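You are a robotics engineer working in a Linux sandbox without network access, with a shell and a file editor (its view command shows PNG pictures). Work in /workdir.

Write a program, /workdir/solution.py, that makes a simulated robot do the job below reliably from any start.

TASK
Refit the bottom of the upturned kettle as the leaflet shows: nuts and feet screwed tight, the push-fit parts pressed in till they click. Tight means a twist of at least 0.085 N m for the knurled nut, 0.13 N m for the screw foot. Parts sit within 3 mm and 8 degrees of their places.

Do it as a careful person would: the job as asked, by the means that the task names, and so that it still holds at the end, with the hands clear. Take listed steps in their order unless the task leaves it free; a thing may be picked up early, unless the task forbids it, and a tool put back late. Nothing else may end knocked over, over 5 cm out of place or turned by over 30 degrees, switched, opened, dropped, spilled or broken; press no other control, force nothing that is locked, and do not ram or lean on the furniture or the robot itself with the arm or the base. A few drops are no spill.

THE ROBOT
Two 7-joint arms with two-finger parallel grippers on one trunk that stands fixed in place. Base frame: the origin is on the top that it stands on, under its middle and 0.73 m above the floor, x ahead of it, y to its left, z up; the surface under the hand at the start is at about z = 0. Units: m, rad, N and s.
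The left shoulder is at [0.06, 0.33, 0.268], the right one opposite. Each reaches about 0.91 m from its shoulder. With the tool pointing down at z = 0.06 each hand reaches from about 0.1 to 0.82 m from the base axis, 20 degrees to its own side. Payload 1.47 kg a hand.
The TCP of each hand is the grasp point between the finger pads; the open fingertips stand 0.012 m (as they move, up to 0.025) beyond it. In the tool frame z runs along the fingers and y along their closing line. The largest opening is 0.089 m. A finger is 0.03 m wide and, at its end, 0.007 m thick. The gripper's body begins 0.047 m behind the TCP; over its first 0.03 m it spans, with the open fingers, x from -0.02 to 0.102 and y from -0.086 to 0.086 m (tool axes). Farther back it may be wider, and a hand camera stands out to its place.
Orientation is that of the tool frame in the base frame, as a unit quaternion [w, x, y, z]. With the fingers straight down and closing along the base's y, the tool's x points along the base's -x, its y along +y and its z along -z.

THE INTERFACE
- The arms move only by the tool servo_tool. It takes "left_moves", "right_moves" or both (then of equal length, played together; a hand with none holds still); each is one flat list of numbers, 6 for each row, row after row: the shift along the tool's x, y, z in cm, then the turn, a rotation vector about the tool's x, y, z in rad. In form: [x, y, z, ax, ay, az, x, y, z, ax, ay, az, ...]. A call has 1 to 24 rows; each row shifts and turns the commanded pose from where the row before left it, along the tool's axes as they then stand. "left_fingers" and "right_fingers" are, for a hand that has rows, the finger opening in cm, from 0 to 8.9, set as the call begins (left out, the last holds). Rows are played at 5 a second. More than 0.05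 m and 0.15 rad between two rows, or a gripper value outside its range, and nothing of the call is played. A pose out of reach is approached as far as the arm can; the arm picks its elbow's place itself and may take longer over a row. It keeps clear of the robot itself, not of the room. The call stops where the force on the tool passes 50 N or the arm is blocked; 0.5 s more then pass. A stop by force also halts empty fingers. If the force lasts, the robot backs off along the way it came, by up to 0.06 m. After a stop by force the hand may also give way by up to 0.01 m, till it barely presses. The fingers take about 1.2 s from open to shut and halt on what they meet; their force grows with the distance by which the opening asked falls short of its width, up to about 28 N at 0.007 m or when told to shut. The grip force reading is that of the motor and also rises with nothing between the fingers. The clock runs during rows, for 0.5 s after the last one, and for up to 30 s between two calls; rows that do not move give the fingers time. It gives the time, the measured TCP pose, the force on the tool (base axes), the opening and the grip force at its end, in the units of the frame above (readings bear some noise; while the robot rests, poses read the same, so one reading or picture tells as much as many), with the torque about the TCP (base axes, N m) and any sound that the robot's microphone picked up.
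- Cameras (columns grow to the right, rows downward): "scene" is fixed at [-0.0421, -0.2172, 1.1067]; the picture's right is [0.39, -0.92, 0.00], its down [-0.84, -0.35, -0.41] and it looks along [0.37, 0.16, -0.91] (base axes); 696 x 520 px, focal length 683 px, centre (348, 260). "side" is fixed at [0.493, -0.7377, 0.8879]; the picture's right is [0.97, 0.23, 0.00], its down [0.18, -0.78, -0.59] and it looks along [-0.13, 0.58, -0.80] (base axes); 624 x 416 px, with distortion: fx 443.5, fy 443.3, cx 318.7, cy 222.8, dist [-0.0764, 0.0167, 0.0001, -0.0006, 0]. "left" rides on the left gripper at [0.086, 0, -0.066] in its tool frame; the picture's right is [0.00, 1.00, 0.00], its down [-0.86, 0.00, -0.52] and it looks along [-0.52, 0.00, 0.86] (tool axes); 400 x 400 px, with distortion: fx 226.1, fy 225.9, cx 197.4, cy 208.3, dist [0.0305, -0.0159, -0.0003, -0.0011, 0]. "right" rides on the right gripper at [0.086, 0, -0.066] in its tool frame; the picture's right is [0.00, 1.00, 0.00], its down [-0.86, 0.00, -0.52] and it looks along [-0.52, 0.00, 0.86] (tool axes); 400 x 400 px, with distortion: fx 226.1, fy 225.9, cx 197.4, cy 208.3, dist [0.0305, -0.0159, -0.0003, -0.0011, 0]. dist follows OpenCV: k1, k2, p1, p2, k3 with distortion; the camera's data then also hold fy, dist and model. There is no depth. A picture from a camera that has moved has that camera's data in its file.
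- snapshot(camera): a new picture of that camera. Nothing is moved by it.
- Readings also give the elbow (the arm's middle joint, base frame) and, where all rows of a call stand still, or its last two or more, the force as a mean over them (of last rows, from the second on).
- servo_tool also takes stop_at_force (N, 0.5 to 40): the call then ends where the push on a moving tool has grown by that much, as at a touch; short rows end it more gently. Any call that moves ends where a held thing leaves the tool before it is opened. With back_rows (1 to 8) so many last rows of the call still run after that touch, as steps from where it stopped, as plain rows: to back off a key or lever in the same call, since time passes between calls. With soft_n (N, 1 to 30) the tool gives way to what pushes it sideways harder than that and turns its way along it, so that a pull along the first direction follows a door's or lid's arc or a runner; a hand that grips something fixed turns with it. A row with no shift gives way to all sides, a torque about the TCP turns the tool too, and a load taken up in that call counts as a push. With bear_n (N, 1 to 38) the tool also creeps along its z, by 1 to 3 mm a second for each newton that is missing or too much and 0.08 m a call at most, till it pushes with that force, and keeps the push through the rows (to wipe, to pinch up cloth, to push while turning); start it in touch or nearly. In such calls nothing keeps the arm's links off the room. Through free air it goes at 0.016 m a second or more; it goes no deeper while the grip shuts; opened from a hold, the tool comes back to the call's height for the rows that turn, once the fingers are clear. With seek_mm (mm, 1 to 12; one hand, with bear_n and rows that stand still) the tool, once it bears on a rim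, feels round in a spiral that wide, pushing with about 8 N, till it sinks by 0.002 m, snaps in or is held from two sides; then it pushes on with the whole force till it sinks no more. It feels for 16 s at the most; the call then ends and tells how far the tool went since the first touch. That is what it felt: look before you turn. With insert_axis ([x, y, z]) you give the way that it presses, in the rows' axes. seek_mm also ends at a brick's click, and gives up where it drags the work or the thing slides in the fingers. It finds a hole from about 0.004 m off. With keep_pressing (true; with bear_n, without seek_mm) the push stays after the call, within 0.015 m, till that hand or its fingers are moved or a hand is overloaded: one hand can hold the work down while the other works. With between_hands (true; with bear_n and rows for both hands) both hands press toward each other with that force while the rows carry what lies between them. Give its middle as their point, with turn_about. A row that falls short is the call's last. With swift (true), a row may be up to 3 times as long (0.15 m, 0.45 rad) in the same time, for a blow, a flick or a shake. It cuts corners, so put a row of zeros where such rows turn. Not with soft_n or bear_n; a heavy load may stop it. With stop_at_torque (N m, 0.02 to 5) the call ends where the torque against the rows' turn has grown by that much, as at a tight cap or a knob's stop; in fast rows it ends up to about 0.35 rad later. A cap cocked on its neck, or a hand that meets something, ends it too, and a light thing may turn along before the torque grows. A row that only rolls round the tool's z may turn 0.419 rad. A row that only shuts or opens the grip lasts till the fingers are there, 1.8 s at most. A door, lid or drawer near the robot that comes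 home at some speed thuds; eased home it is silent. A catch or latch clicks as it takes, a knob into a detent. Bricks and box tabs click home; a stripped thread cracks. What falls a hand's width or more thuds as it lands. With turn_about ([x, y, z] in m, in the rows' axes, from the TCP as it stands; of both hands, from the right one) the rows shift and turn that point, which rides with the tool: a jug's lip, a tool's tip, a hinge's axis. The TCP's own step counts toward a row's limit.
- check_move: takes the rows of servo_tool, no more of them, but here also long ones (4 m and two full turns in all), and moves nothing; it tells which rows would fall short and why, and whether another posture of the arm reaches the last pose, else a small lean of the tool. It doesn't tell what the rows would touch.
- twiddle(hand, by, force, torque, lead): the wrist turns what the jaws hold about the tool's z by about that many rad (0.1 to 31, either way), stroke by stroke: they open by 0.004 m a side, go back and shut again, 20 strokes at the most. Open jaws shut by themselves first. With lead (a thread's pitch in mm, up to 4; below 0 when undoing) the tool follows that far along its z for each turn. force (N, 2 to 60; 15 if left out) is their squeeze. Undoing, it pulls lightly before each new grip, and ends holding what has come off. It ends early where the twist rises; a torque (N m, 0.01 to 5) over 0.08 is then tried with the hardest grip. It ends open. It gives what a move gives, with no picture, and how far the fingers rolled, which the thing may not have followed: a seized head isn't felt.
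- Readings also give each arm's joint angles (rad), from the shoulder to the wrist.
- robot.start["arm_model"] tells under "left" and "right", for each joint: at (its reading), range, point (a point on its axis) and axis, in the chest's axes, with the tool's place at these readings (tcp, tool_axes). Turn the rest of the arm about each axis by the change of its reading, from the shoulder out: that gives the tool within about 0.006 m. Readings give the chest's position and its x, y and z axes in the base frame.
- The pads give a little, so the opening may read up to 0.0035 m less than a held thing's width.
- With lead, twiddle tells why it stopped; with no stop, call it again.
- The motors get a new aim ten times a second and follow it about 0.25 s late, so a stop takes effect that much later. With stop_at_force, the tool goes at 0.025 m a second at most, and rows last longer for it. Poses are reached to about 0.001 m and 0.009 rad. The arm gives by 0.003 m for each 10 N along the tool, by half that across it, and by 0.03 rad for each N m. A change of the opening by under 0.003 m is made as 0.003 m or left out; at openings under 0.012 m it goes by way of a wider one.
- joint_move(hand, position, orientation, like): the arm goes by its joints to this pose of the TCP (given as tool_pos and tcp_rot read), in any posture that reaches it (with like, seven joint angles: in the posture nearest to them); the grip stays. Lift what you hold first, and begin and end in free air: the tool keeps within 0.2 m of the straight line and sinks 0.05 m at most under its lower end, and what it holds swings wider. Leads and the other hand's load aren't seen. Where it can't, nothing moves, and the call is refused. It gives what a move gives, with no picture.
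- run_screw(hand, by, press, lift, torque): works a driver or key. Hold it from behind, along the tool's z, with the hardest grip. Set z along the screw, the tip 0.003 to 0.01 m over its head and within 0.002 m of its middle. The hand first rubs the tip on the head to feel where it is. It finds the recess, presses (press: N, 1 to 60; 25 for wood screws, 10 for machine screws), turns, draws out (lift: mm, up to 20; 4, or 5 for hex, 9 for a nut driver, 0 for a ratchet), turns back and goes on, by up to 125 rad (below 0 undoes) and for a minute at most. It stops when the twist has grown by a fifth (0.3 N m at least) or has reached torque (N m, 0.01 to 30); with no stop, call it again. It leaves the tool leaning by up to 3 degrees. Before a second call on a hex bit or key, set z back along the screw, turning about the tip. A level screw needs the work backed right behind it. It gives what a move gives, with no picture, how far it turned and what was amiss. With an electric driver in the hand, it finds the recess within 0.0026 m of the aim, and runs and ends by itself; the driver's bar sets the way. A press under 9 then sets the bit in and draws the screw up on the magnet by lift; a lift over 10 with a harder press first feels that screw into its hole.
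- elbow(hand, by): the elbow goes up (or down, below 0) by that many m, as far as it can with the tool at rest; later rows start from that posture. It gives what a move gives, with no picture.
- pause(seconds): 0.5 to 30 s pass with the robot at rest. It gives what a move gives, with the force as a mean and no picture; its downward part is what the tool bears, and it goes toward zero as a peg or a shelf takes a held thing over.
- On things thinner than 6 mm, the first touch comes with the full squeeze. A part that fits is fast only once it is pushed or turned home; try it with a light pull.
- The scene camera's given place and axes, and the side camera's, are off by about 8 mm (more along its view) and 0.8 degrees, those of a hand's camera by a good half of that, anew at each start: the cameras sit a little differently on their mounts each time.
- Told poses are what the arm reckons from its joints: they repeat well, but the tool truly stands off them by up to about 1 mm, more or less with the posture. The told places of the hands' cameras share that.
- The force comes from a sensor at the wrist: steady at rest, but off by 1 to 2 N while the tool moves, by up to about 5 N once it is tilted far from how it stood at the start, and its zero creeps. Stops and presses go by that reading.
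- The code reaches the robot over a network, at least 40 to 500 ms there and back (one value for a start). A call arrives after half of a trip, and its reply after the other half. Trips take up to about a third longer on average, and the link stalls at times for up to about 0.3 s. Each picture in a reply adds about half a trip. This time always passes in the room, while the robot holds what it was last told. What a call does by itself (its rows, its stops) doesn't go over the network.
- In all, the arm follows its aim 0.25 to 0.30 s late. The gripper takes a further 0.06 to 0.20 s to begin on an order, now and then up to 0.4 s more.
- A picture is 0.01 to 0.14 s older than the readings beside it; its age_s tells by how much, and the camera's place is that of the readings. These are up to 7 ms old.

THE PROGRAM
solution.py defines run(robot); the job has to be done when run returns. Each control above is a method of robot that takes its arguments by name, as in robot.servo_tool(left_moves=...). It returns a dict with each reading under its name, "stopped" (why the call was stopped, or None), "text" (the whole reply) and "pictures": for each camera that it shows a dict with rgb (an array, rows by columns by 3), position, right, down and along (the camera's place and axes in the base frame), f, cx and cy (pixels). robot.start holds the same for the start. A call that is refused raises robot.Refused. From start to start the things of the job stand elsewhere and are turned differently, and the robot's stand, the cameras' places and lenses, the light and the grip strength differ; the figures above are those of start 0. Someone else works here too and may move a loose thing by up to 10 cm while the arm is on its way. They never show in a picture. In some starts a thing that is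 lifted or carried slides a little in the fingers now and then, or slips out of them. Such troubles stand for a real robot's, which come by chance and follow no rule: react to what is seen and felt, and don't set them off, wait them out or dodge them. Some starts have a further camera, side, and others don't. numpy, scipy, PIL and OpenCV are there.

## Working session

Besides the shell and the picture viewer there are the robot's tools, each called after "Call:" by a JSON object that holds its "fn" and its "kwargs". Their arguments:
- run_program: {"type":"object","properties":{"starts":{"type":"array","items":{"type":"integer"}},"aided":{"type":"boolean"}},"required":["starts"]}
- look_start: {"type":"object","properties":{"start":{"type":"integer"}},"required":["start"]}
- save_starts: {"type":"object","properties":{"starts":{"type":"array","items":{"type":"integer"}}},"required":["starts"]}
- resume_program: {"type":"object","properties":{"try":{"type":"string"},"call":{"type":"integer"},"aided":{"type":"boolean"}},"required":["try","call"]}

Start 0 reads:
time_s: 0.0
left_tool_pos: [0.3381, 0.1974, 0.3464]
left_tcp_rot: [0.0, 0.0, 1.0, 0.0]
left_ft_force: [0.0, 0.0, 0.0]
left_torque: [0.0, 0.0, 0.0]
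left_gripper_width: 0.0888
left_gripper_force: 0.0
left_joint angles: [0.49, -0.576, -0.033, 2.224, -0.017, 1.494, -2.677]
left_elbow: [-0.0411, 0.386, 0.542]
right_tool_pos: [0.361, -0.1517, 0.3563]
right_tcp_rot: [0.0, 0.0, 1.0, -0.001]
right_ft_force: [0.0, 0.0, 0.0]
right_torque: [0.0, 0.0, 0.0]
right_gripper_width: 0.0888
right_gripper_force: 0.0
right_joint angles: [1.012, -0.466, -0.361, 2.086, -0.161, 1.499, -2.442]
right_elbow: [0.0289, -0.414, 0.552]
chest position: [0.0001, 0.0001, 0.2681]
chest axes: [[1.0, -0.0002, 0.0], [0.0002, 1.0, 0.0], [0.0, 0.0, 1.0]]
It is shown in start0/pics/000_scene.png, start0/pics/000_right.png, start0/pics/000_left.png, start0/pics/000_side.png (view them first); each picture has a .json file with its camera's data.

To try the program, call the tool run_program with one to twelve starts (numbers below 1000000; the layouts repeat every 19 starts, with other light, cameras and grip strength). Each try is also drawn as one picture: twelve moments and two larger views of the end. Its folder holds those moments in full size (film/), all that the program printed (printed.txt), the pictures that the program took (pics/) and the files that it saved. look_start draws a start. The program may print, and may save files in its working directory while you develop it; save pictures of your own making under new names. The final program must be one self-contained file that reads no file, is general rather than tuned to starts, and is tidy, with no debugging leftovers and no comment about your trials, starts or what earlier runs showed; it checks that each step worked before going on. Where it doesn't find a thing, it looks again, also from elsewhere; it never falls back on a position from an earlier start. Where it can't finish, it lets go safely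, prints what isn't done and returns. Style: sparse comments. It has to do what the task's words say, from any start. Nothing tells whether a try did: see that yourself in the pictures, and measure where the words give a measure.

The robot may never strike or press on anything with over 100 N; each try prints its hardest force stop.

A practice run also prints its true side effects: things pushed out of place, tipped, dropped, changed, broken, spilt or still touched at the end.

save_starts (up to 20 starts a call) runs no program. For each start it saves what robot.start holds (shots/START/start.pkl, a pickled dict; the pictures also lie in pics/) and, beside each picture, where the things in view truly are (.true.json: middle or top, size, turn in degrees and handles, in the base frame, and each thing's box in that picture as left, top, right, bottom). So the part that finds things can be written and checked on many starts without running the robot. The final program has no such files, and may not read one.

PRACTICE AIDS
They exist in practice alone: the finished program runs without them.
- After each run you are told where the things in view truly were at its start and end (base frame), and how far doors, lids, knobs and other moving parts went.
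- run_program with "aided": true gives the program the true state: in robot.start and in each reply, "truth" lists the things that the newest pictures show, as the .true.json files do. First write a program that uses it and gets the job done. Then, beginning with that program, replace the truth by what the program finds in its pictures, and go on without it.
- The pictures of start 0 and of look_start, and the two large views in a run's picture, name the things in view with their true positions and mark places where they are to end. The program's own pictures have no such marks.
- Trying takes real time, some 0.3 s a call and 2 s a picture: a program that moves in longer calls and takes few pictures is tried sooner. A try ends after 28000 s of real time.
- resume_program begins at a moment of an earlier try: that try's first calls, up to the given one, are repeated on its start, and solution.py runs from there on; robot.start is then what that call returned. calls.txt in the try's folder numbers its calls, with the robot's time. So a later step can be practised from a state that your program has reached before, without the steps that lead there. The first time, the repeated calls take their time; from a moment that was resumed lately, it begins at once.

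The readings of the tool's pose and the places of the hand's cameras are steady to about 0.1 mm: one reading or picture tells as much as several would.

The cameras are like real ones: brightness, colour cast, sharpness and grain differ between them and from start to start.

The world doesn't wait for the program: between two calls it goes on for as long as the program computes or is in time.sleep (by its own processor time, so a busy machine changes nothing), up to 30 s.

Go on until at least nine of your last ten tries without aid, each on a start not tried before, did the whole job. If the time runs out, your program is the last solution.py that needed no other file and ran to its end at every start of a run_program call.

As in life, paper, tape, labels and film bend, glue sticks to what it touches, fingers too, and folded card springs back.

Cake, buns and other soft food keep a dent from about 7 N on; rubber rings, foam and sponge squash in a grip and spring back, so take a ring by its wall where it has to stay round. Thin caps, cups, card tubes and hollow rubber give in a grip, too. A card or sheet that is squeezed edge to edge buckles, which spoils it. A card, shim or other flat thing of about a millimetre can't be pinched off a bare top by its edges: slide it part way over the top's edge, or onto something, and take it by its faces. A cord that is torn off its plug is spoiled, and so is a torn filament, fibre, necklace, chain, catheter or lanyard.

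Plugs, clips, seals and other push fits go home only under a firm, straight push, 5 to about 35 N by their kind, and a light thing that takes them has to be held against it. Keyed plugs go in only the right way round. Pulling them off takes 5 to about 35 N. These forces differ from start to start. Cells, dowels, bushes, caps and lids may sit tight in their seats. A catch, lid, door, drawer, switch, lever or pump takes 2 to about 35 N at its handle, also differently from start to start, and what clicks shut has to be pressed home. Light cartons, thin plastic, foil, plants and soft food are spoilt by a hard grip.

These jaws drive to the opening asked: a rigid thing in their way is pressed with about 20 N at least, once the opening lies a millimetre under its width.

```bash
cd /workdir && ls -laR . | head -60 && cat start0/pics/*.json | head -150; nproc; free -g; python3 -c "import sys, cv2, numpy, scipy; print(sys.version, cv2.__version__, numpy.__version__, scipy.__version__)"
```

```text
.:
total 16
drwxr-xr-x  4 agent agent 4096 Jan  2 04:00 .
drwxr-xr-x 22 root  root  4096 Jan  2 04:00 ..
drwxr-xr-x  2 agent agent 4096 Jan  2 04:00 pics
drwxr-xr-x  3 agent agent 4096 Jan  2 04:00 start0

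./pics:
total 8
drwxr-xr-x 2 agent agent 4096 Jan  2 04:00 .
drwxr-xr-x 4 agent agent 4096 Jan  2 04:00 ..

./start0:
total 12
drwxr-xr-x 3 agent agent 4096 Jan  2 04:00 .
drwxr-xr-x 4 agent agent 4096 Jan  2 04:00 ..
drwxr-xr-x 2 agent agent 4096 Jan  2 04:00 pics

./start0/pics:
total 1316
drwxr-xr-x 2 agent agent   4096 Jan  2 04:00 .
drwxr-xr-x 3 agent agent   4096 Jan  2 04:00 ..
-rw-r--r-- 1 agent agent    276 Jan  1  1970 000_left.json
-rw-r--r-- 1 agent agent 213392 Jan  1  1970 000_left.png
-rw-r--r-- 1 agent agent    274 Jan  1  1970 000_right.json
-rw-r--r-- 1 agent agent 236164 Jan  1  1970 000_right.png
-rw-r--r-- 1 agent agent    200 Jan  1  1970 000_scene.json
-rw-r--r-- 1 agent agent 532965 Jan  1  1970 000_scene.png
-rw-r--r-- 1 agent agent    274 Jan  1  1970 000_side.json
-rw-r--r-- 1 agent agent 330269 Jan  1  1970 000_side.png
{"position": [0.2516, 0.1969, 0.4132], "right": [0.0003, 1.0, -0.0011], "down": [0.8556, 0.0003, 0.5176], "along": [0.5176, -0.0011, -0.8556], "f": 226.1, "cx": 197.4, "cy": 208.3, "fy": 225.9, "dist": [0.0305, -0.0159, -0.0003, -0.0011, 0], "model": "radial", "age_s": 0.111}{"position": [0.2757, -0.1513, 0.4232], "right": [0.0, 1.0, -0.0021], "down": [0.8556, 0.0011, 0.5177], "along": [0.5177, -0.0018, -0.8556], "f": 226.1, "cx": 197.4, "cy": 208.3, "fy": 225.9, "dist": [0.0305, -0.0159, -0.0003, -0.0011, 0], "model": "radial", "age_s": 0.125}{"position": [-0.0421, -0.2172, 1.1067], "right": [0.3877, -0.9218, 0.0], "down": [-0.8426, -0.3544, -0.4054], "along": [0.3737, 0.1572, -0.9141], "f": 683.0, "cx": 348.0, "cy": 260.0, "age_s": 0.111}{"position": [0.493, -0.7377, 0.8879], "right": [0.9742, 0.2259, 0.0], "down": [0.1815, -0.783, -0.595], "along": [-0.1344, 0.5796, -0.8037], "f": 443.5, "cx": 318.7, "cy": 222.8, "fy": 443.3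, "dist": [-0.0764, 0.0167, 0.0001, -0.0006, 0], "model": "radial", "age_s": 0.117}2
               total        used        free      shared  buff/cache   available
Mem:               3           0           3           0           0           3
Swap:              0           0           0
3.13.15 (main, Aug  5 2026, 12:25:43) [GCC 15.3.0] 4.12.0 2.3.5 1.16.1
```

View /workdir/start0/pics/000_scene.png

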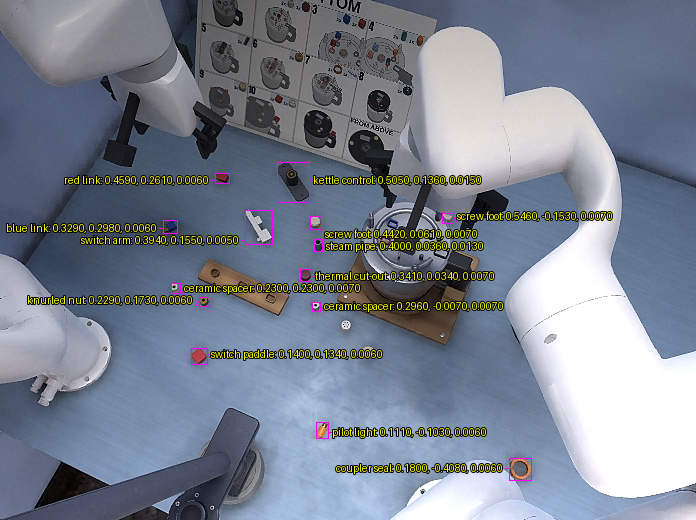

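View /workdir/start0/pics/000_right.png

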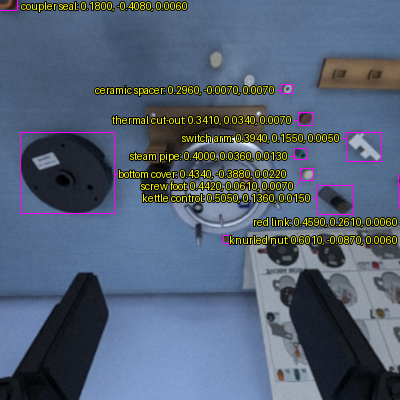

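View /workdir/start0/pics/000_left.png

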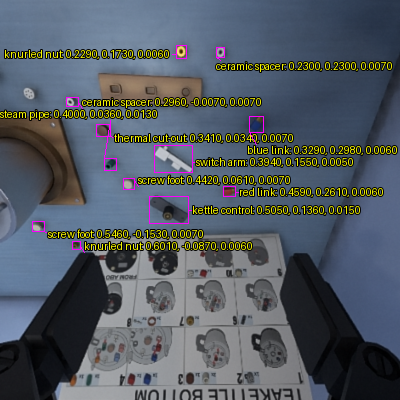

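View /workdir/start0/pics/000_side.png

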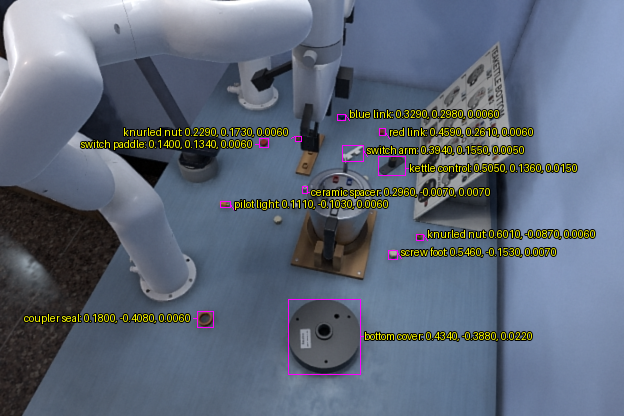

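Call:
{"fn": "save_starts", "kwargs": {"starts": [0,1,2,3,4,5,6,7,8,9,10,11,12,13,14,15,16,17,18]}}

```text
shots/0: start.pkl, pics/000_scene.true.json, pics/000_right.true.json, pics/000_left.true.json, pics/000_side.true.json
shots/1: start.pkl, pics/000_scene.true.json, pics/000_right.true.json, pics/000_left.true.json, pics/000_side.true.json
shots/2: start.pkl, pics/000_scene.true.json, pics/000_right.true.json, pics/000_left.true.json, pics/000_side.true.json
shots/3: start.pkl, pics/000_scene.true.json, pics/000_right.true.json, pics/000_left.true.json, pics/000_side.true.json
shots/4: start.pkl, pics/000_scene.true.json, pics/000_right.true.json, pics/000_left.true.json, pics/000_side.true.json
shots/5: start.pkl, pics/000_scene.true.json, pics/000_right.true.json, pics/000_left.true.json, pics/000_side.true.json
shots/6: start.pkl, pics/000_scene.true.json, pics/000_right.true.json, pics/000_left.true.json, pics/000_side.true.json
shots/7: start.pkl, pics/000_scene.true.json, pics/000_right.true.json, pics/000_left.true.json, pics/000_side.true.json
shots/8: start.pkl, pics/000_scene.true.json, pics/000_right.true.json, pics/000_left.true.json, pics/000_side.true.json
shots/9: start.pkl, pics/000_scene.true.json, pics/000_right.true.json, pics/000_left.true.json, pics/000_side.true.json
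shots/10: start.pkl, pics/000_scene.true.json, pics/000_right.true.json, pics/000_left.true.json, pics/000_side.true.json
shots/11: start.pkl, pics/000_scene.true.json, pics/000_right.true.json, pics/000_left.true.json, pics/000_side.true.json
shots/12: start.pkl, pics/000_scene.true.json, pics/000_right.true.json, pics/000_left.true.json, pics/000_side.true.json
shots/13: start.pkl, pics/000_scene.true.json, pics/000_right.true.json, pics/000_left.true.json, pics/000_side.true.json
shots/14: start.pkl, pics/000_scene.true.json, pics/000_right.true.json, pics/000_left.true.json, pics/000_side.true.json
shots/15: start.pkl, pics/000_scene.true.json, pics/000_right.true.json, pics/000_left.true.json, pics/000_side.true.json
shots/16: start.pkl, pics/000_scene.true.json, pics/000_right.true.json, pics/000_left.true.json, pics/000_side.true.json
shots/17: start.pkl, pics/000_scene.true.json, pics/000_right.true.json, pics/000_left.true.json, pics/000_side.true.json
shots/18: start.pkl, pics/000_scene.true.json, pics/000_right.true.json, pics/000_left.true.json, pics/000_side.true.json
```

```bash
cd /workdir && ls shots/0 shots/0/pics && for f in shots/0/pics/*.true.json; do echo $f; cat $f; echo; done; python3 -c "
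import pickle
s=pickle.load(open('shots/0/start.pkl','rb'))
for k,v in s.items():
    if k=='pictures':
        for c,p in v.items(): print(c,{a:(b.shape if a=='rgb' else b) for a,b in p.items()})
    else: print(k,v)
"
```

```text
shots/0:
pics
start.pkl

shots/0/pics:
000_left.json
000_left.png
000_left.true.json
000_right.json
000_right.png
000_right.true.json
000_scene.json
000_scene.png
000_scene.true.json
000_side.json
000_side.png
000_side.true.json
shots/0/pics/000_left.true.json
{"time_s": 0.0, "things": [{"name": "thermal cut-out", "centre": [0.341, 0.034, 0.007], "size": [0.018, 0.018, 0.013], "yaw": 96.0, "tilt": 0, "foot_top_z": [0.0, 0.013], "box": [96, 124, 110, 136]}, {"name": "kettle control", "centre": [0.505, 0.136, 0.015], "size": [0.028, 0.086, 0.029], "yaw": -36.0, "tilt": 0, "foot_top_z": [0.0, 0.029], "box": [149, 196, 188, 223]}, {"name": "ceramic spacer", "centre": [0.23, 0.23, 0.007], "size": [0.012, 0.012, 0.014], "yaw": 144.0, "tilt": 0, "foot_top_z": [0.0, 0.014], "box": [216, 47, 224, 57]}, {"name": "ceramic spacer", "centre": [0.296, -0.007, 0.007], "size": [0.012, 0.012, 0.014], "yaw": 106.0, "tilt": 0, "foot_top_z": [0.0, 0.014], "box": [66, 97, 78, 106]}, {"name": "steam pipe", "centre": [0.4, 0.036, 0.013], "size": [0.012, 0.012, 0.026], "yaw": -5.0, "tilt": 0, "foot_top_z": [0.0, 0.026], "box": [104, 158, 116, 170]}, {"name": "coupler seal", "centre": [0.18, -0.408, 0.006], "size": [0.031, 0.031, 0.011], "yaw": -16.0, "tilt": 0, "foot_top_z": [0.0, 0.011]}, {"name": "bottom cover", "centre": [0.434, -0.388, 0.022], "size": [0.147, 0.147, 0.044], "yaw": 106.0, "tilt": 0, "foot_top_z": [0.0, 0.045]}, {"name": "knurled nut", "centre": [0.601, -0.087, 0.006], "size": [0.014, 0.014, 0.011], "yaw": -82.0, "tilt": 0, "foot_top_z": [0.0, 0.011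], "box": [72, 241, 80, 249]}, {"name": "knurled nut", "centre": [0.229, 0.173, 0.006], "size": [0.014, 0.014, 0.011], "yaw": 2.0, "tilt": 0, "foot_top_z": [0.0, 0.011], "box": [176, 45, 186, 58]}, {"name": "red link", "centre": [0.459, 0.261, 0.006], "size": [0.014, 0.012, 0.023], "yaw": 6.0, "tilt": 90, "foot_top_z": [0.0, 0.012], "box": [223, 186, 235, 196]}, {"name": "blue link", "centre": [0.329, 0.298, 0.006], "size": [0.014, 0.012, 0.023], "yaw": 57.0, "tilt": 90, "foot_top_z": [0.0, 0.012], "box": [249, 116, 263, 132]}, {"name": "pilot light", "centre": [0.111, -0.103, 0.006], "size": [0.012, 0.012, 0.024], "yaw": 177.0, "tilt": 91, "foot_top_z": [0.0, 0.012]}, {"name": "switch arm", "centre": [0.394, 0.155, 0.005], "size": [0.072, 0.01, 0.025], "yaw": -126.0, "tilt": 90, "foot_top_z": [0.0, 0.01], "box": [154, 145, 192, 172]}, {"name": "switch paddle", "centre": [0.14, 0.134, 0.006], "size": [0.02, 0.02, 0.012], "yaw": 155.0, "tilt": 0, "foot_top_z": [0.0, 0.012]}, {"name": "screw foot", "centre": [0.442, 0.061, 0.007], "size": [0.019, 0.019, 0.014], "yaw": 136.0, "tilt": 0, "foot_top_z": [0.0, 0.015], "box": [123, 178, 134, 189]}, {"name": "screw foot", "centre": [0.546, -0.153, 0.007], "size": [0.019, 0.019, 0.014], "yaw": -35.0, "tilt": 0, "foot_top_z": [0.0, 0.015], "box": [32, 221, 44, 231]}]}
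shots/0/pics/000_right.true.json
{"time_s": 0.0, "things": [{"name": "thermal cut-out", "centre": [0.341, 0.034, 0.007], "size": [0.018, 0.018, 0.013], "yaw": 96.0, "tilt": 0, "foot_top_z": [0.0, 0.013], "box": [298, 112, 312, 125]}, {"name": "kettle control", "centre": [0.505, 0.136, 0.015], "size": [0.028, 0.086, 0.029], "yaw": -36.0, "tilt": 0, "foot_top_z": [0.0, 0.029], "box": [317, 185, 353, 214]}, {"name": "ceramic spacer", "centre": [0.23, 0.23, 0.007], "size": [0.012, 0.012, 0.014], "yaw": 144.0, "tilt": 0, "foot_top_z": [0.0, 0.014]}, {"name": "ceramic spacer", "centre": [0.296, -0.007, 0.007], "size": [0.012, 0.012, 0.014], "yaw": 106.0, "tilt": 0, "foot_top_z": [0.0, 0.014], "box": [281, 84, 292, 93]}, {"name": "steam pipe", "centre": [0.4, 0.036, 0.013], "size": [0.012, 0.012, 0.026], "yaw": -5.0, "tilt": 0, "foot_top_z": [0.0, 0.026], "box": [294, 148, 306, 159]}, {"name": "coupler seal", "centre": [0.18, -0.408, 0.006], "size": [0.031, 0.031, 0.011], "yaw": -16.0, "tilt": 0, "foot_top_z": [0.0, 0.011], "box": [-10, -3, 17, 10]}, {"name": "bottom cover", "centre": [0.434, -0.388, 0.022], "size": [0.147, 0.147, 0.044], "yaw": 106.0, "tilt": 0, "foot_top_z": [0.0, 0.045], "box": [20, 132, 114, 213]}, {"name": "knurled nut", "centre": [0.601, -0.087, 0.006], "size": [0.014, 0.014, 0.011], "yaw": -82.0, "tilt": 0, "foot_top_z": [0.0, 0.011], "box": [223, 235, 229, 243]}, {"name": "knurled nut", "centre": [0.229, 0.173, 0.006], "size": [0.014, 0.014, 0.011], "yaw": 2.0, "tilt": 0, "foot_top_z": [0.0, 0.011]}, {"name": "red link", "centre": [0.459, 0.261, 0.006], "size": [0.014, 0.012, 0.023], "yaw": 6.0, "tilt": 90, "foot_top_z": [0.0, 0.012], "box": [398, 175, 408, 184]}, {"name": "blue link", "centre": [0.329, 0.298, 0.006], "size": [0.014, 0.012, 0.023], "yaw":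 57.0, "tilt": 90, "foot_top_z": [0.0, 0.012]}, {"name": "pilot light", "centre": [0.111, -0.103, 0.006], "size": [0.012, 0.012, 0.024], "yaw": 177.0, "tilt": 91, "foot_top_z": [0.0, 0.012]}, {"name": "switch arm", "centre": [0.394, 0.155, 0.005], "size": [0.072, 0.01, 0.025], "yaw": -126.0, "tilt": 90, "foot_top_z": [0.0, 0.01], "box": [346, 132, 381, 161]}, {"name": "switch paddle", "centre": [0.14, 0.134, 0.006], "size": [0.02, 0.02, 0.012], "yaw": 155.0, "tilt": 0, "foot_top_z": [0.0, 0.012]}, {"name": "screw foot", "centre": [0.442, 0.061, 0.007], "size": [0.019, 0.019, 0.014], "yaw": 136.0, "tilt": 0, "foot_top_z": [0.0, 0.015], "box": [300, 168, 313, 180]}, {"name": "screw foot", "centre": [0.546, -0.153, 0.007], "size": [0.019, 0.019, 0.014], "yaw": -35.0, "tilt": 0, "foot_top_z": [0.0, 0.015]}]}
shots/0/pics/000_scene.true.json
{"time_s": 0.0, "things": [{"name": "thermal cut-out", "centre": [0.341, 0.034, 0.007], "size": [0.018, 0.018, 0.013], "yaw": 96.0, "tilt": 0, "foot_top_z": [0.0, 0.013], "box": [300, 269, 311, 281]}, {"name": "kettle control", "centre": [0.505, 0.136, 0.015], "size": [0.028, 0.086, 0.029], "yaw": -36.0, "tilt": 0, "foot_top_z": [0.0, 0.029], "box": [277, 162, 309, 202]}, {"name": "ceramic spacer", "centre": [0.23, 0.23, 0.007], "size": [0.012, 0.012, 0.014], "yaw": 144.0, "tilt": 0, "foot_top_z": [0.0, 0.014], "box": [171, 283, 180, 293]}, {"name": "ceramic spacer", "centre": [0.296, -0.007, 0.007], "size": [0.012, 0.012, 0.014], "yaw": 106.0, "tilt": 0, "foot_top_z": [0.0, 0.014], "box": [312, 302, 320, 311]}, {"name": "steam pipe", "centre": [0.4, 0.036, 0.013], "size": [0.012, 0.012, 0.026], "yaw": -5.0, "tilt": 0, "foot_top_z": [0.0, 0.026], "box": [314, 239, 322, 251]}, {"name": "coupler seal", "centre": [0.18, -0.408, 0.006], "size":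 [0.031, 0.031, 0.011], "yaw": -16.0, "tilt": 0, "foot_top_z": [0.0, 0.011], "box": [509, 458, 531, 480]}, {"name": "bottom cover", "centre": [0.434, -0.388, 0.022], "size": [0.147, 0.147, 0.044], "yaw": 106.0, "tilt": 0, "foot_top_z": [0.0, 0.045]}, {"name": "knurled nut", "centre": [0.601, -0.087, 0.006], "size": [0.014, 0.014, 0.011], "yaw": -82.0, "tilt": 0, "foot_top_z": [0.0, 0.011]}, {"name": "knurled nut", "centre": [0.229, 0.173, 0.006], "size": [0.014, 0.014, 0.011], "yaw": 2.0, "tilt": 0, "foot_top_z": [0.0, 0.011], "box": [199, 297, 209, 306]}, {"name": "red link", "centre": [0.459, 0.261, 0.006], "size": [0.014, 0.012, 0.023], "yaw": 6.0, "tilt": 90, "foot_top_z": [0.0, 0.012], "box": [215, 173, 229, 183]}, {"name": "blue link", "centre": [0.329, 0.298, 0.006], "size": [0.014, 0.012, 0.023], "yaw": 57.0, "tilt": 90, "foot_top_z": [0.0, 0.012], "box": [163, 220, 177, 233]}, {"name": "pilot light", "centre": [0.111, -0.103, 0.006], "size": [0.012, 0.012, 0.024], "yaw": 177.0, "tilt": 91, "foot_top_z": [0.0, 0.012], "box": [316, 422, 328, 438]}, {"name": "switch arm", "centre": [0.394, 0.155, 0.005], "size": [0.072, 0.01, 0.025], "yaw": -126.0, "tilt": 90, "foot_top_z": [0.0, 0.01], "box": [245, 210, 272, 244]}, {"name": "switch paddle", "centre": [0.14, 0.134, 0.006], "size": [0.02, 0.02, 0.012], "yaw": 155.0, "tilt": 0, "foot_top_z": [0.0, 0.012], "box": [191, 348, 207, 364]}, {"name": "screw foot", "centre": [0.442, 0.061, 0.007], "size": [0.019, 0.019, 0.014], "yaw": 136.0, "tilt": 0, "foot_top_z": [0.0, 0.015], "box": [310, 216, 321, 229]}, {"name": "screw foot", "centre": [0.546, -0.153, 0.007], "size": [0.019, 0.019, 0.014], "yaw": -35.0, "tilt": 0, "foot_top_z": [0.0, 0.015], "box": [442, 213, 453, 223]}]}
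shots/0/pics/000_side.true.json
{"time_s": 0.0, "things": [{"name": "thermal cut-out", "centre": [0.341, 0.034, 0.007], "size": [0.018, 0.018, 0.013], "yaw": 96.0, "tilt": 0, "foot_top_z": [0.0, 0.013]}, {"name": "kettle control", "centre": [0.505, 0.136, 0.015], "size": [0.028, 0.086, 0.029], "yaw": -36.0, "tilt": 0, "foot_top_z": [0.0, 0.029], "box": [378, 156, 405, 175]}, {"name": "ceramic spacer", "centre": [0.23, 0.23, 0.007], "size": [0.012, 0.012, 0.014], "yaw": 144.0, "tilt": 0, "foot_top_z": [0.0, 0.014]}, {"name": "ceramic spacer", "centre": [0.296, -0.007, 0.007], "size": [0.012, 0.012, 0.014], "yaw": 106.0, "tilt": 0, "foot_top_z": [0.0, 0.014], "box": [302, 186, 307, 193]}, {"name": "steam pipe", "centre": [0.4, 0.036, 0.013], "size": [0.012, 0.012, 0.026], "yaw": -5.0, "tilt": 0, "foot_top_z": [0.0, 0.026]}, {"name": "coupler seal", "centre": [0.18, -0.408, 0.006], "size": [0.031, 0.031, 0.011], "yaw": -16.0, "tilt": 0, "foot_top_z": [0.0, 0.011], "box": [197, 311, 213, 327]}, {"name": "bottom cover", "centre": [0.434, -0.388, 0.022], "size": [0.147, 0.147, 0.044], "yaw": 106.0, "tilt": 0, "foot_top_z": [0.0, 0.045], "box": [288, 299, 360, 374]}, {"name": "knurled nut", "centre": [0.601, -0.087, 0.006], "size": [0.014, 0.014, 0.011], "yaw": -82.0, "tilt": 0, "foot_top_z": [0.0, 0.011], "box": [416, 234, 423, 240]}, {"name": "knurled nut", "centre": [0.229, 0.173, 0.006], "size": [0.014, 0.014, 0.011], "yaw": 2.0, "tilt": 0, "foot_top_z": [0.0, 0.011], "box": [295, 136, 301, 141]}, {"name": "red link", "centre": [0.459, 0.261, 0.006], "size": [0.014, 0.012, 0.023], "yaw": 6.0, "tilt": 90, "foot_top_z": [0.0, 0.012], "box": [379, 128, 385, 135]}, {"name": "blue link", "centre": [0.329, 0.298, 0.006], "size": [0.014, 0.012, 0.023], "yaw": 57.0, "tilt": 90, "foot_top_z":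 [0.0, 0.012], "box": [337, 114, 345, 120]}, {"name": "pilot light", "centre": [0.111, -0.103, 0.006], "size": [0.012, 0.012, 0.024], "yaw": 177.0, "tilt": 91, "foot_top_z": [0.0, 0.012], "box": [220, 201, 230, 207]}, {"name": "switch arm", "centre": [0.394, 0.155, 0.005], "size": [0.072, 0.01, 0.025], "yaw": -126.0, "tilt": 90, "foot_top_z": [0.0, 0.01], "box": [342, 145, 363, 161]}, {"name": "switch paddle", "centre": [0.14, 0.134, 0.006], "size": [0.02, 0.02, 0.012], "yaw": 155.0, "tilt": 0, "foot_top_z": [0.0, 0.012], "box": [259, 138, 268, 147]}, {"name": "screw foot", "centre": [0.442, 0.061, 0.007], "size": [0.019, 0.019, 0.014], "yaw": 136.0, "tilt": 0, "foot_top_z": [0.0, 0.015]}, {"name": "screw foot", "centre": [0.546, -0.153, 0.007], "size": [0.019, 0.019, 0.014], "yaw": -35.0, "tilt": 0, "foot_top_z": [0.0, 0.015], "box": [388, 250, 397, 259]}]}
stopped None
text time_s: 0.0
left_tool_pos: [0.3381, 0.1974, 0.3464]
left_tcp_rot: [0.0, 0.0, 1.0, 0.0]
left_ft_force: [0.0, 0.0, 0.0]
left_torque: [0.0, 0.0, 0.0]
left_gripper_width: 0.0888
left_gripper_force: 0.0
left_joint angles: [0.49, -0.576, -0.033, 2.224, -0.017, 1.494, -2.677]
left_elbow: [-0.0411, 0.386, 0.542]
right_tool_pos: [0.361, -0.1517, 0.3563]
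right_tcp_rot: [0.0, 0.0, 1.0, -0.001]
right_ft_force: [0.0, 0.0, 0.0]
right_torque: [0.0, 0.0, 0.0]
right_gripper_width: 0.0888
right_gripper_force: 0.0
right_joint angles: [1.012, -0.466, -0.361, 2.086, -0.161, 1.499, -2.442]
right_elbow: [0.0289, -0.414, 0.552]
chest position: [0.0001, 0.0001, 0.2681]
chest axes: [[1.0, -0.0002, 0.0], [0.0002, 1.0, 0.0], [0.0, 0.0, 1.0]]
time_s 0.0
left_tool_pos [0.3381, 0.1974, 0.3464]
left_tcp_rot [0.0, 0.0, 1.0, 0.0]
left_ft_force [0.0, 0.0, 0.0]
left_torque [0.0, 0.0, 0.0]
left_gripper_width 0.0888
left_gripper_force 0.0
left_joint angles [0.49, -0.576, -0.033, 2.224, -0.017, 1.494, -2.677]
left_elbow [-0.0411, 0.386, 0.542]
right_tool_pos [0.361, -0.1517, 0.3563]
right_tcp_rot [0.0, 0.0, 1.0, -0.001]
right_ft_force [0.0, 0.0, 0.0]
right_torque [0.0, 0.0, 0.0]
right_gripper_width 0.0888
right_gripper_force 0.0
right_joint angles [1.012, -0.466, -0.361, 2.086, -0.161, 1.499, -2.442]
right_elbow [0.0289, -0.414, 0.552]
chest position [0.0001, 0.0001, 0.2681]
chest axes [[1.0, -0.0002, 0.0], [0.0002, 1.0, 0.0], [0.0, 0.0, 1.0]]
scene {'position': array([-0.0421, -0.2172,  1.1067]), 'right': array([ 0.3877, -0.9218,  0.    ]), 'down': array([-0.8426, -0.3544, -0.4054]), 'along': array([ 0.3737,  0.1572, -0.9141]), 'f': 683.0, 'cx': 348.0, 'cy': 260.0, 'age_s': 0.111, 'rgb': (520, 696, 3)}
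right {'position': array([ 0.2757, -0.1513,  0.4232]), 'right': array([ 0.    ,  1.    , -0.0021]), 'down': array([0.8556, 0.0011, 0.5177]), 'along': array([ 0.5177, -0.0018, -0.8556]), 'f': 226.1, 'cx': 197.4, 'cy': 208.3, 'fy': 225.9, 'dist': array([ 0.0305, -0.0159, -0.0003, -0.0011,  0.    ]), 'model': 'radial', 'age_s': 0.125, 'rgb': (400, 400, 3)}
left {'position': array([0.2516, 0.1969, 0.4132]), 'right': array([ 3.0e-04,  1.0e+00, -1.1e-03]), 'down': array([8.556e-01, 3.000e-04, 5.176e-01]), 'along': array([ 0.5176, -0.0011, -0.8556]), 'f': 226.1, 'cx': 197.4, 'cy': 208.3, 'fy': 225.9, 'dist': array([ 0.0305, -0.0159, -0.0003, -0.0011,  0.    ]), 'model': 'radial', 'age_s': 0.111, 'rgb': (400, 400, 3)}
side {'position': array([ 0.493 , -0.7377,  0.8879]), 'right': array([0.9742, 0.2259, 0.    ]), 'down': array([ 0.1815, -0.783 , -0.595 ]), 'along': array([-0.1344,  0.5796, -0.8037]), 'f': 443.5, 'cx': 318.7, 'cy': 222.8, 'fy': 443.3, 'dist': array([-0.0764,  0.0167,  0.0001, -0.0006,  0.    ]), 'model': 'radial', 'age_s': 0.117, 'rgb': (416, 624, 3)}
arm_model {'left': {'at': [0.49026, -0.57561, -0.03246, 2.22285, -0.01763, 1.49453, -2.67751], 'range': [[-3.05433, 3.05433], [-2.02458, 2.05949], [-3.05433, 3.05433], [-0.05236, 3.15905], [-3.05433, 3.05433], [-1.65806, 3.10669], [-3.05433, 3.05433]], 'point': [[0.06, 0.33, 0.0], [0.06, 0.33, 0.0], [-0.0807, 0.4051, 0.2458], [-0.0411, 0.3859, 0.2744], [0.2702, 0.2315, 0.3254], [0.2702, 0.2315, 0.3254], [0.3381, 0.1974, 0.2284]], 'axis': [[0.0, 0.0, -1.0], [0.4709, 0.8822, 0.0], [0.4802, -0.2563, -0.8389], [0.4467, 0.8945, -0.0176], [-0.8914, 0.4466, 0.0766], [0.448, 0.8941, 0.0], [0.0003, -0.0002, 1.0]], 'slides': [False, False, False, False, False, False, False], 'tcp': [0.338, 0.1975, 0.0786], 'tool_axes': [[-1.0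, 0.0005, 0.0003], [0.0005, 1.0, 0.0002], [-0.0003, 0.0002, -1.0]]}, 'right': {'at': [1.01264, -0.46618, -0.36111, 2.0848, -0.16022, 1.49871, -2.44241], 'range': [[-3.05433, 3.05433], [-2.02458, 2.05949], [-3.05433, 3.05433], [-0.05236, 3.15905], [-3.05433, 3.05433], [-1.65806, 3.10669], [-3.05433, 3.05433]], 'point': [[0.06, -0.33, 0.0], [0.06, -0.33, 0.0], [-0.0098, -0.4417, 0.2618], [0.0292, -0.4143, 0.2838], [0.3029, -0.2004, 0.3351], [0.3029, -0.2004, 0.3351], [0.361, -0.1515, 0.238]], 'axis': [[0.0, 0.0, 1.0], [-0.8482, 0.5297, 0.0], [-0.2381, -0.3812, 0.8933], [-0.6264, 0.7632, 0.1588], [0.7634, 0.6417, -0.0731], [-0.6435, 0.7655, -0.0003], [-0.0006, -0.0009, -1.0]], 'slides': [False, False, False, False, False, False, False], 'tcp': [0.361, -0.1517, 0.0882], 'tool_axes': [[-1.0, 0.0001, 0.0006], [0.0001, 1.0, -0.0009], [-0.0006, -0.0009, -1.0]]}}
```

```bash
cd /workdir && python3 -c "
import json,glob
for i in range(19):
    t=json.load(open(f'shots/{i}/pics/000_scene.true.json'))['things']
    print(i, len(t))
names={}
for i in range(19):
    t=json.load(open(f'shots/{i}/pics/000_scene.true.json'))['things']
    for o in t:
        names.setdefault(o['name'],[]).append((i,o['centre'],o['size'],o['yaw'],o['tilt']))
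for n,l in names.items():
    print(n,len(l))
    sizes=set((tuple(x[2]),x[4],x[1][2]) for x in l)
    print('   ',sorted(sizes))
    import numpy as np
    c=np.array([x[1] for x in l]); print('   ',c.min(0),c.max(0))
"
python3 -c "
import pickle,cv2,numpy as np
for cam in ['scene']:
  for k in range(0,19,6):
    ims=[]
    for i in range(k,k+6):
        if i<19:
            s=pickle.load(open(f'/workdir/shots/{i}/start.pkl','rb')); im=s['pictures'][cam]['rgb'][:,:,::-1].copy()
            print(i,im.shape, s['pictures'][cam]['position'], s['pictures'][cam]['f'], list(s['pictures']))
            im=cv2.resize(im,(696,520))
        else: im=np.zeros((520,696,3),np.uint8)
        ims.append(im)
    cv2.imwrite(f'/tmp/m_{cam}_{k}.png',np.vstack([np.hstack(ims[:3]),np.hstack(ims[3:])]))
"
```

```text
0 16
1 16
2 16
3 16
4 16
5 16
6 16
7 16
8 16
9 16
10 16
11 16
12 16
13 16
14 16
15 16
16 16
17 16
18 16
thermal cut-out 19
    [((0.018, 0.018, 0.013), 0, 0.007)]
    [ 0.192 -0.183  0.007] [0.633 0.288 0.007]
kettle control 19
    [((0.028, 0.086, 0.029), 0, 0.015)]
    [ 0.235 -0.04   0.015] [0.595 0.293 0.015]
ceramic spacer 38
    [((0.012, 0.012, 0.014), 0, 0.007)]
    [ 0.082 -0.204  0.007] [0.671 0.384 0.007]
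steam pipe 19
    [((0.012, 0.012, 0.026), 0, 0.013)]
    [0.16  0.005 0.013] [0.534 0.391 0.013]
coupler seal 19
    [((0.031, 0.031, 0.011), 0, 0.006)]
    [ 0.056 -0.408  0.006] [0.612 0.06  0.006]
bottom cover 19
    [((0.147, 0.147, 0.044), 0, 0.022)]
    [ 0.283 -0.444  0.022] [ 0.635 -0.155  0.022]
knurled nut 38
    [((0.014, 0.014, 0.011), 0, 0.006)]
    [ 0.096 -0.097  0.006] [0.601 0.38  0.006]
red link 19
    [((0.014, 0.012, 0.023), 90, 0.006)]
    [ 0.172 -0.184  0.006] [0.597 0.386 0.006]
blue link 19
    [((0.014, 0.012, 0.023), 90, 0.006), ((0.014, 0.012, 0.023), 90, 0.017), ((0.014, 0.012, 0.023), 114, 0.011)]
    [ 0.147 -0.274  0.006] [0.556 0.401 0.017]
pilot light 19
    [((0.012, 0.012, 0.024), 91, 0.006), ((0.012, 0.012, 0.024), 123, 0.01)]
    [ 0.071 -0.103  0.006] [0.646 0.378 0.01 ]
switch arm 19
    [((0.072, 0.01, 0.025), 90, 0.005)]
    [ 0.145 -0.277  0.005] [0.576 0.342 0.005]
switch paddle 19
    [((0.02, 0.02, 0.012), 0, 0.006)]
    [ 0.14  -0.33   0.006] [0.663 0.228 0.006]
screw foot 38
    [((0.019, 0.019, 0.014), 0, 0.007)]
    [ 0.047 -0.417  0.007] [0.64  0.077 0.007]
0 (520, 696, 3) [-0.0421 -0.2172  1.1067] 683.0 ['scene', 'right', 'left', 'side']
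1 (520, 696, 3) [-0.0864 -0.0029  0.7842] 319.5 ['scene', 'right', 'left', 'side']
2 (520, 696, 3) [-0.0923  0.0052  0.7789] 339.4 ['scene', 'right', 'left', 'side']
3 (520, 696, 3) [-0.1011 -0.8968  0.404 ] 697.8 ['scene', 'right', 'left', 'side']
4 (520, 696, 3) [ 0.3284 -0.9327  0.4315] 610.9 ['scene', 'right', 'left', 'side']
5 (520, 696, 3) [-0.0843 -0.0081  0.7867] 290.4 ['scene', 'right', 'left', 'side']
6 (520, 696, 3) [ 0.7058 -0.91    0.5264] 563.6 ['scene', 'right', 'left', 'side']
7 (520, 696, 3) [ 0.6197 -1.2764  0.5494] 714.3 ['scene', 'right', 'left', 'side']
8 (520, 696, 3) [-0.6344 -0.2258  0.4837] 714.3 ['scene', 'right', 'left', 'side']
9 (520, 696, 3) [-0.0909 -0.0064  0.7801] 340.3 ['scene', 'right', 'left', 'side']
10 (520, 696, 3) [0.726  0.0788 1.1703] 606.2 ['scene', 'right', 'left', 'side']
11 (520, 696, 3) [ 0.6505 -1.2614  0.5578] 714.3 ['scene', 'right', 'left', 'side']
12 (520, 696, 3) [-0.0008 -0.7888  0.4956] 637.2 ['scene', 'right', 'left', 'side']
13 (520, 696, 3) [ 0.0519 -0.2504  1.2053] 626.5 ['scene', 'right', 'left', 'side']
14 (520, 696, 3) [-0.0892 -0.0139  0.7827] 339.5 ['scene', 'right', 'left', 'side']
15 (520, 696, 3) [ 0.6987 -0.8721  0.6066] 549.4 ['scene', 'right', 'left', 'side']
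16 (520, 696, 3) [ 0.5262 -0.9719  0.3809] 618.4 ['scene', 'right', 'left', 'side']
17 (520, 696, 3) [ 0.0031 -0.9102  0.616 ] 714.3 ['scene', 'right', 'left', 'side']
18 (520, 696, 3) [-0.0924 -0.0028  0.7786] 300.8 ['scene', 'right', 'left', 'side']
```

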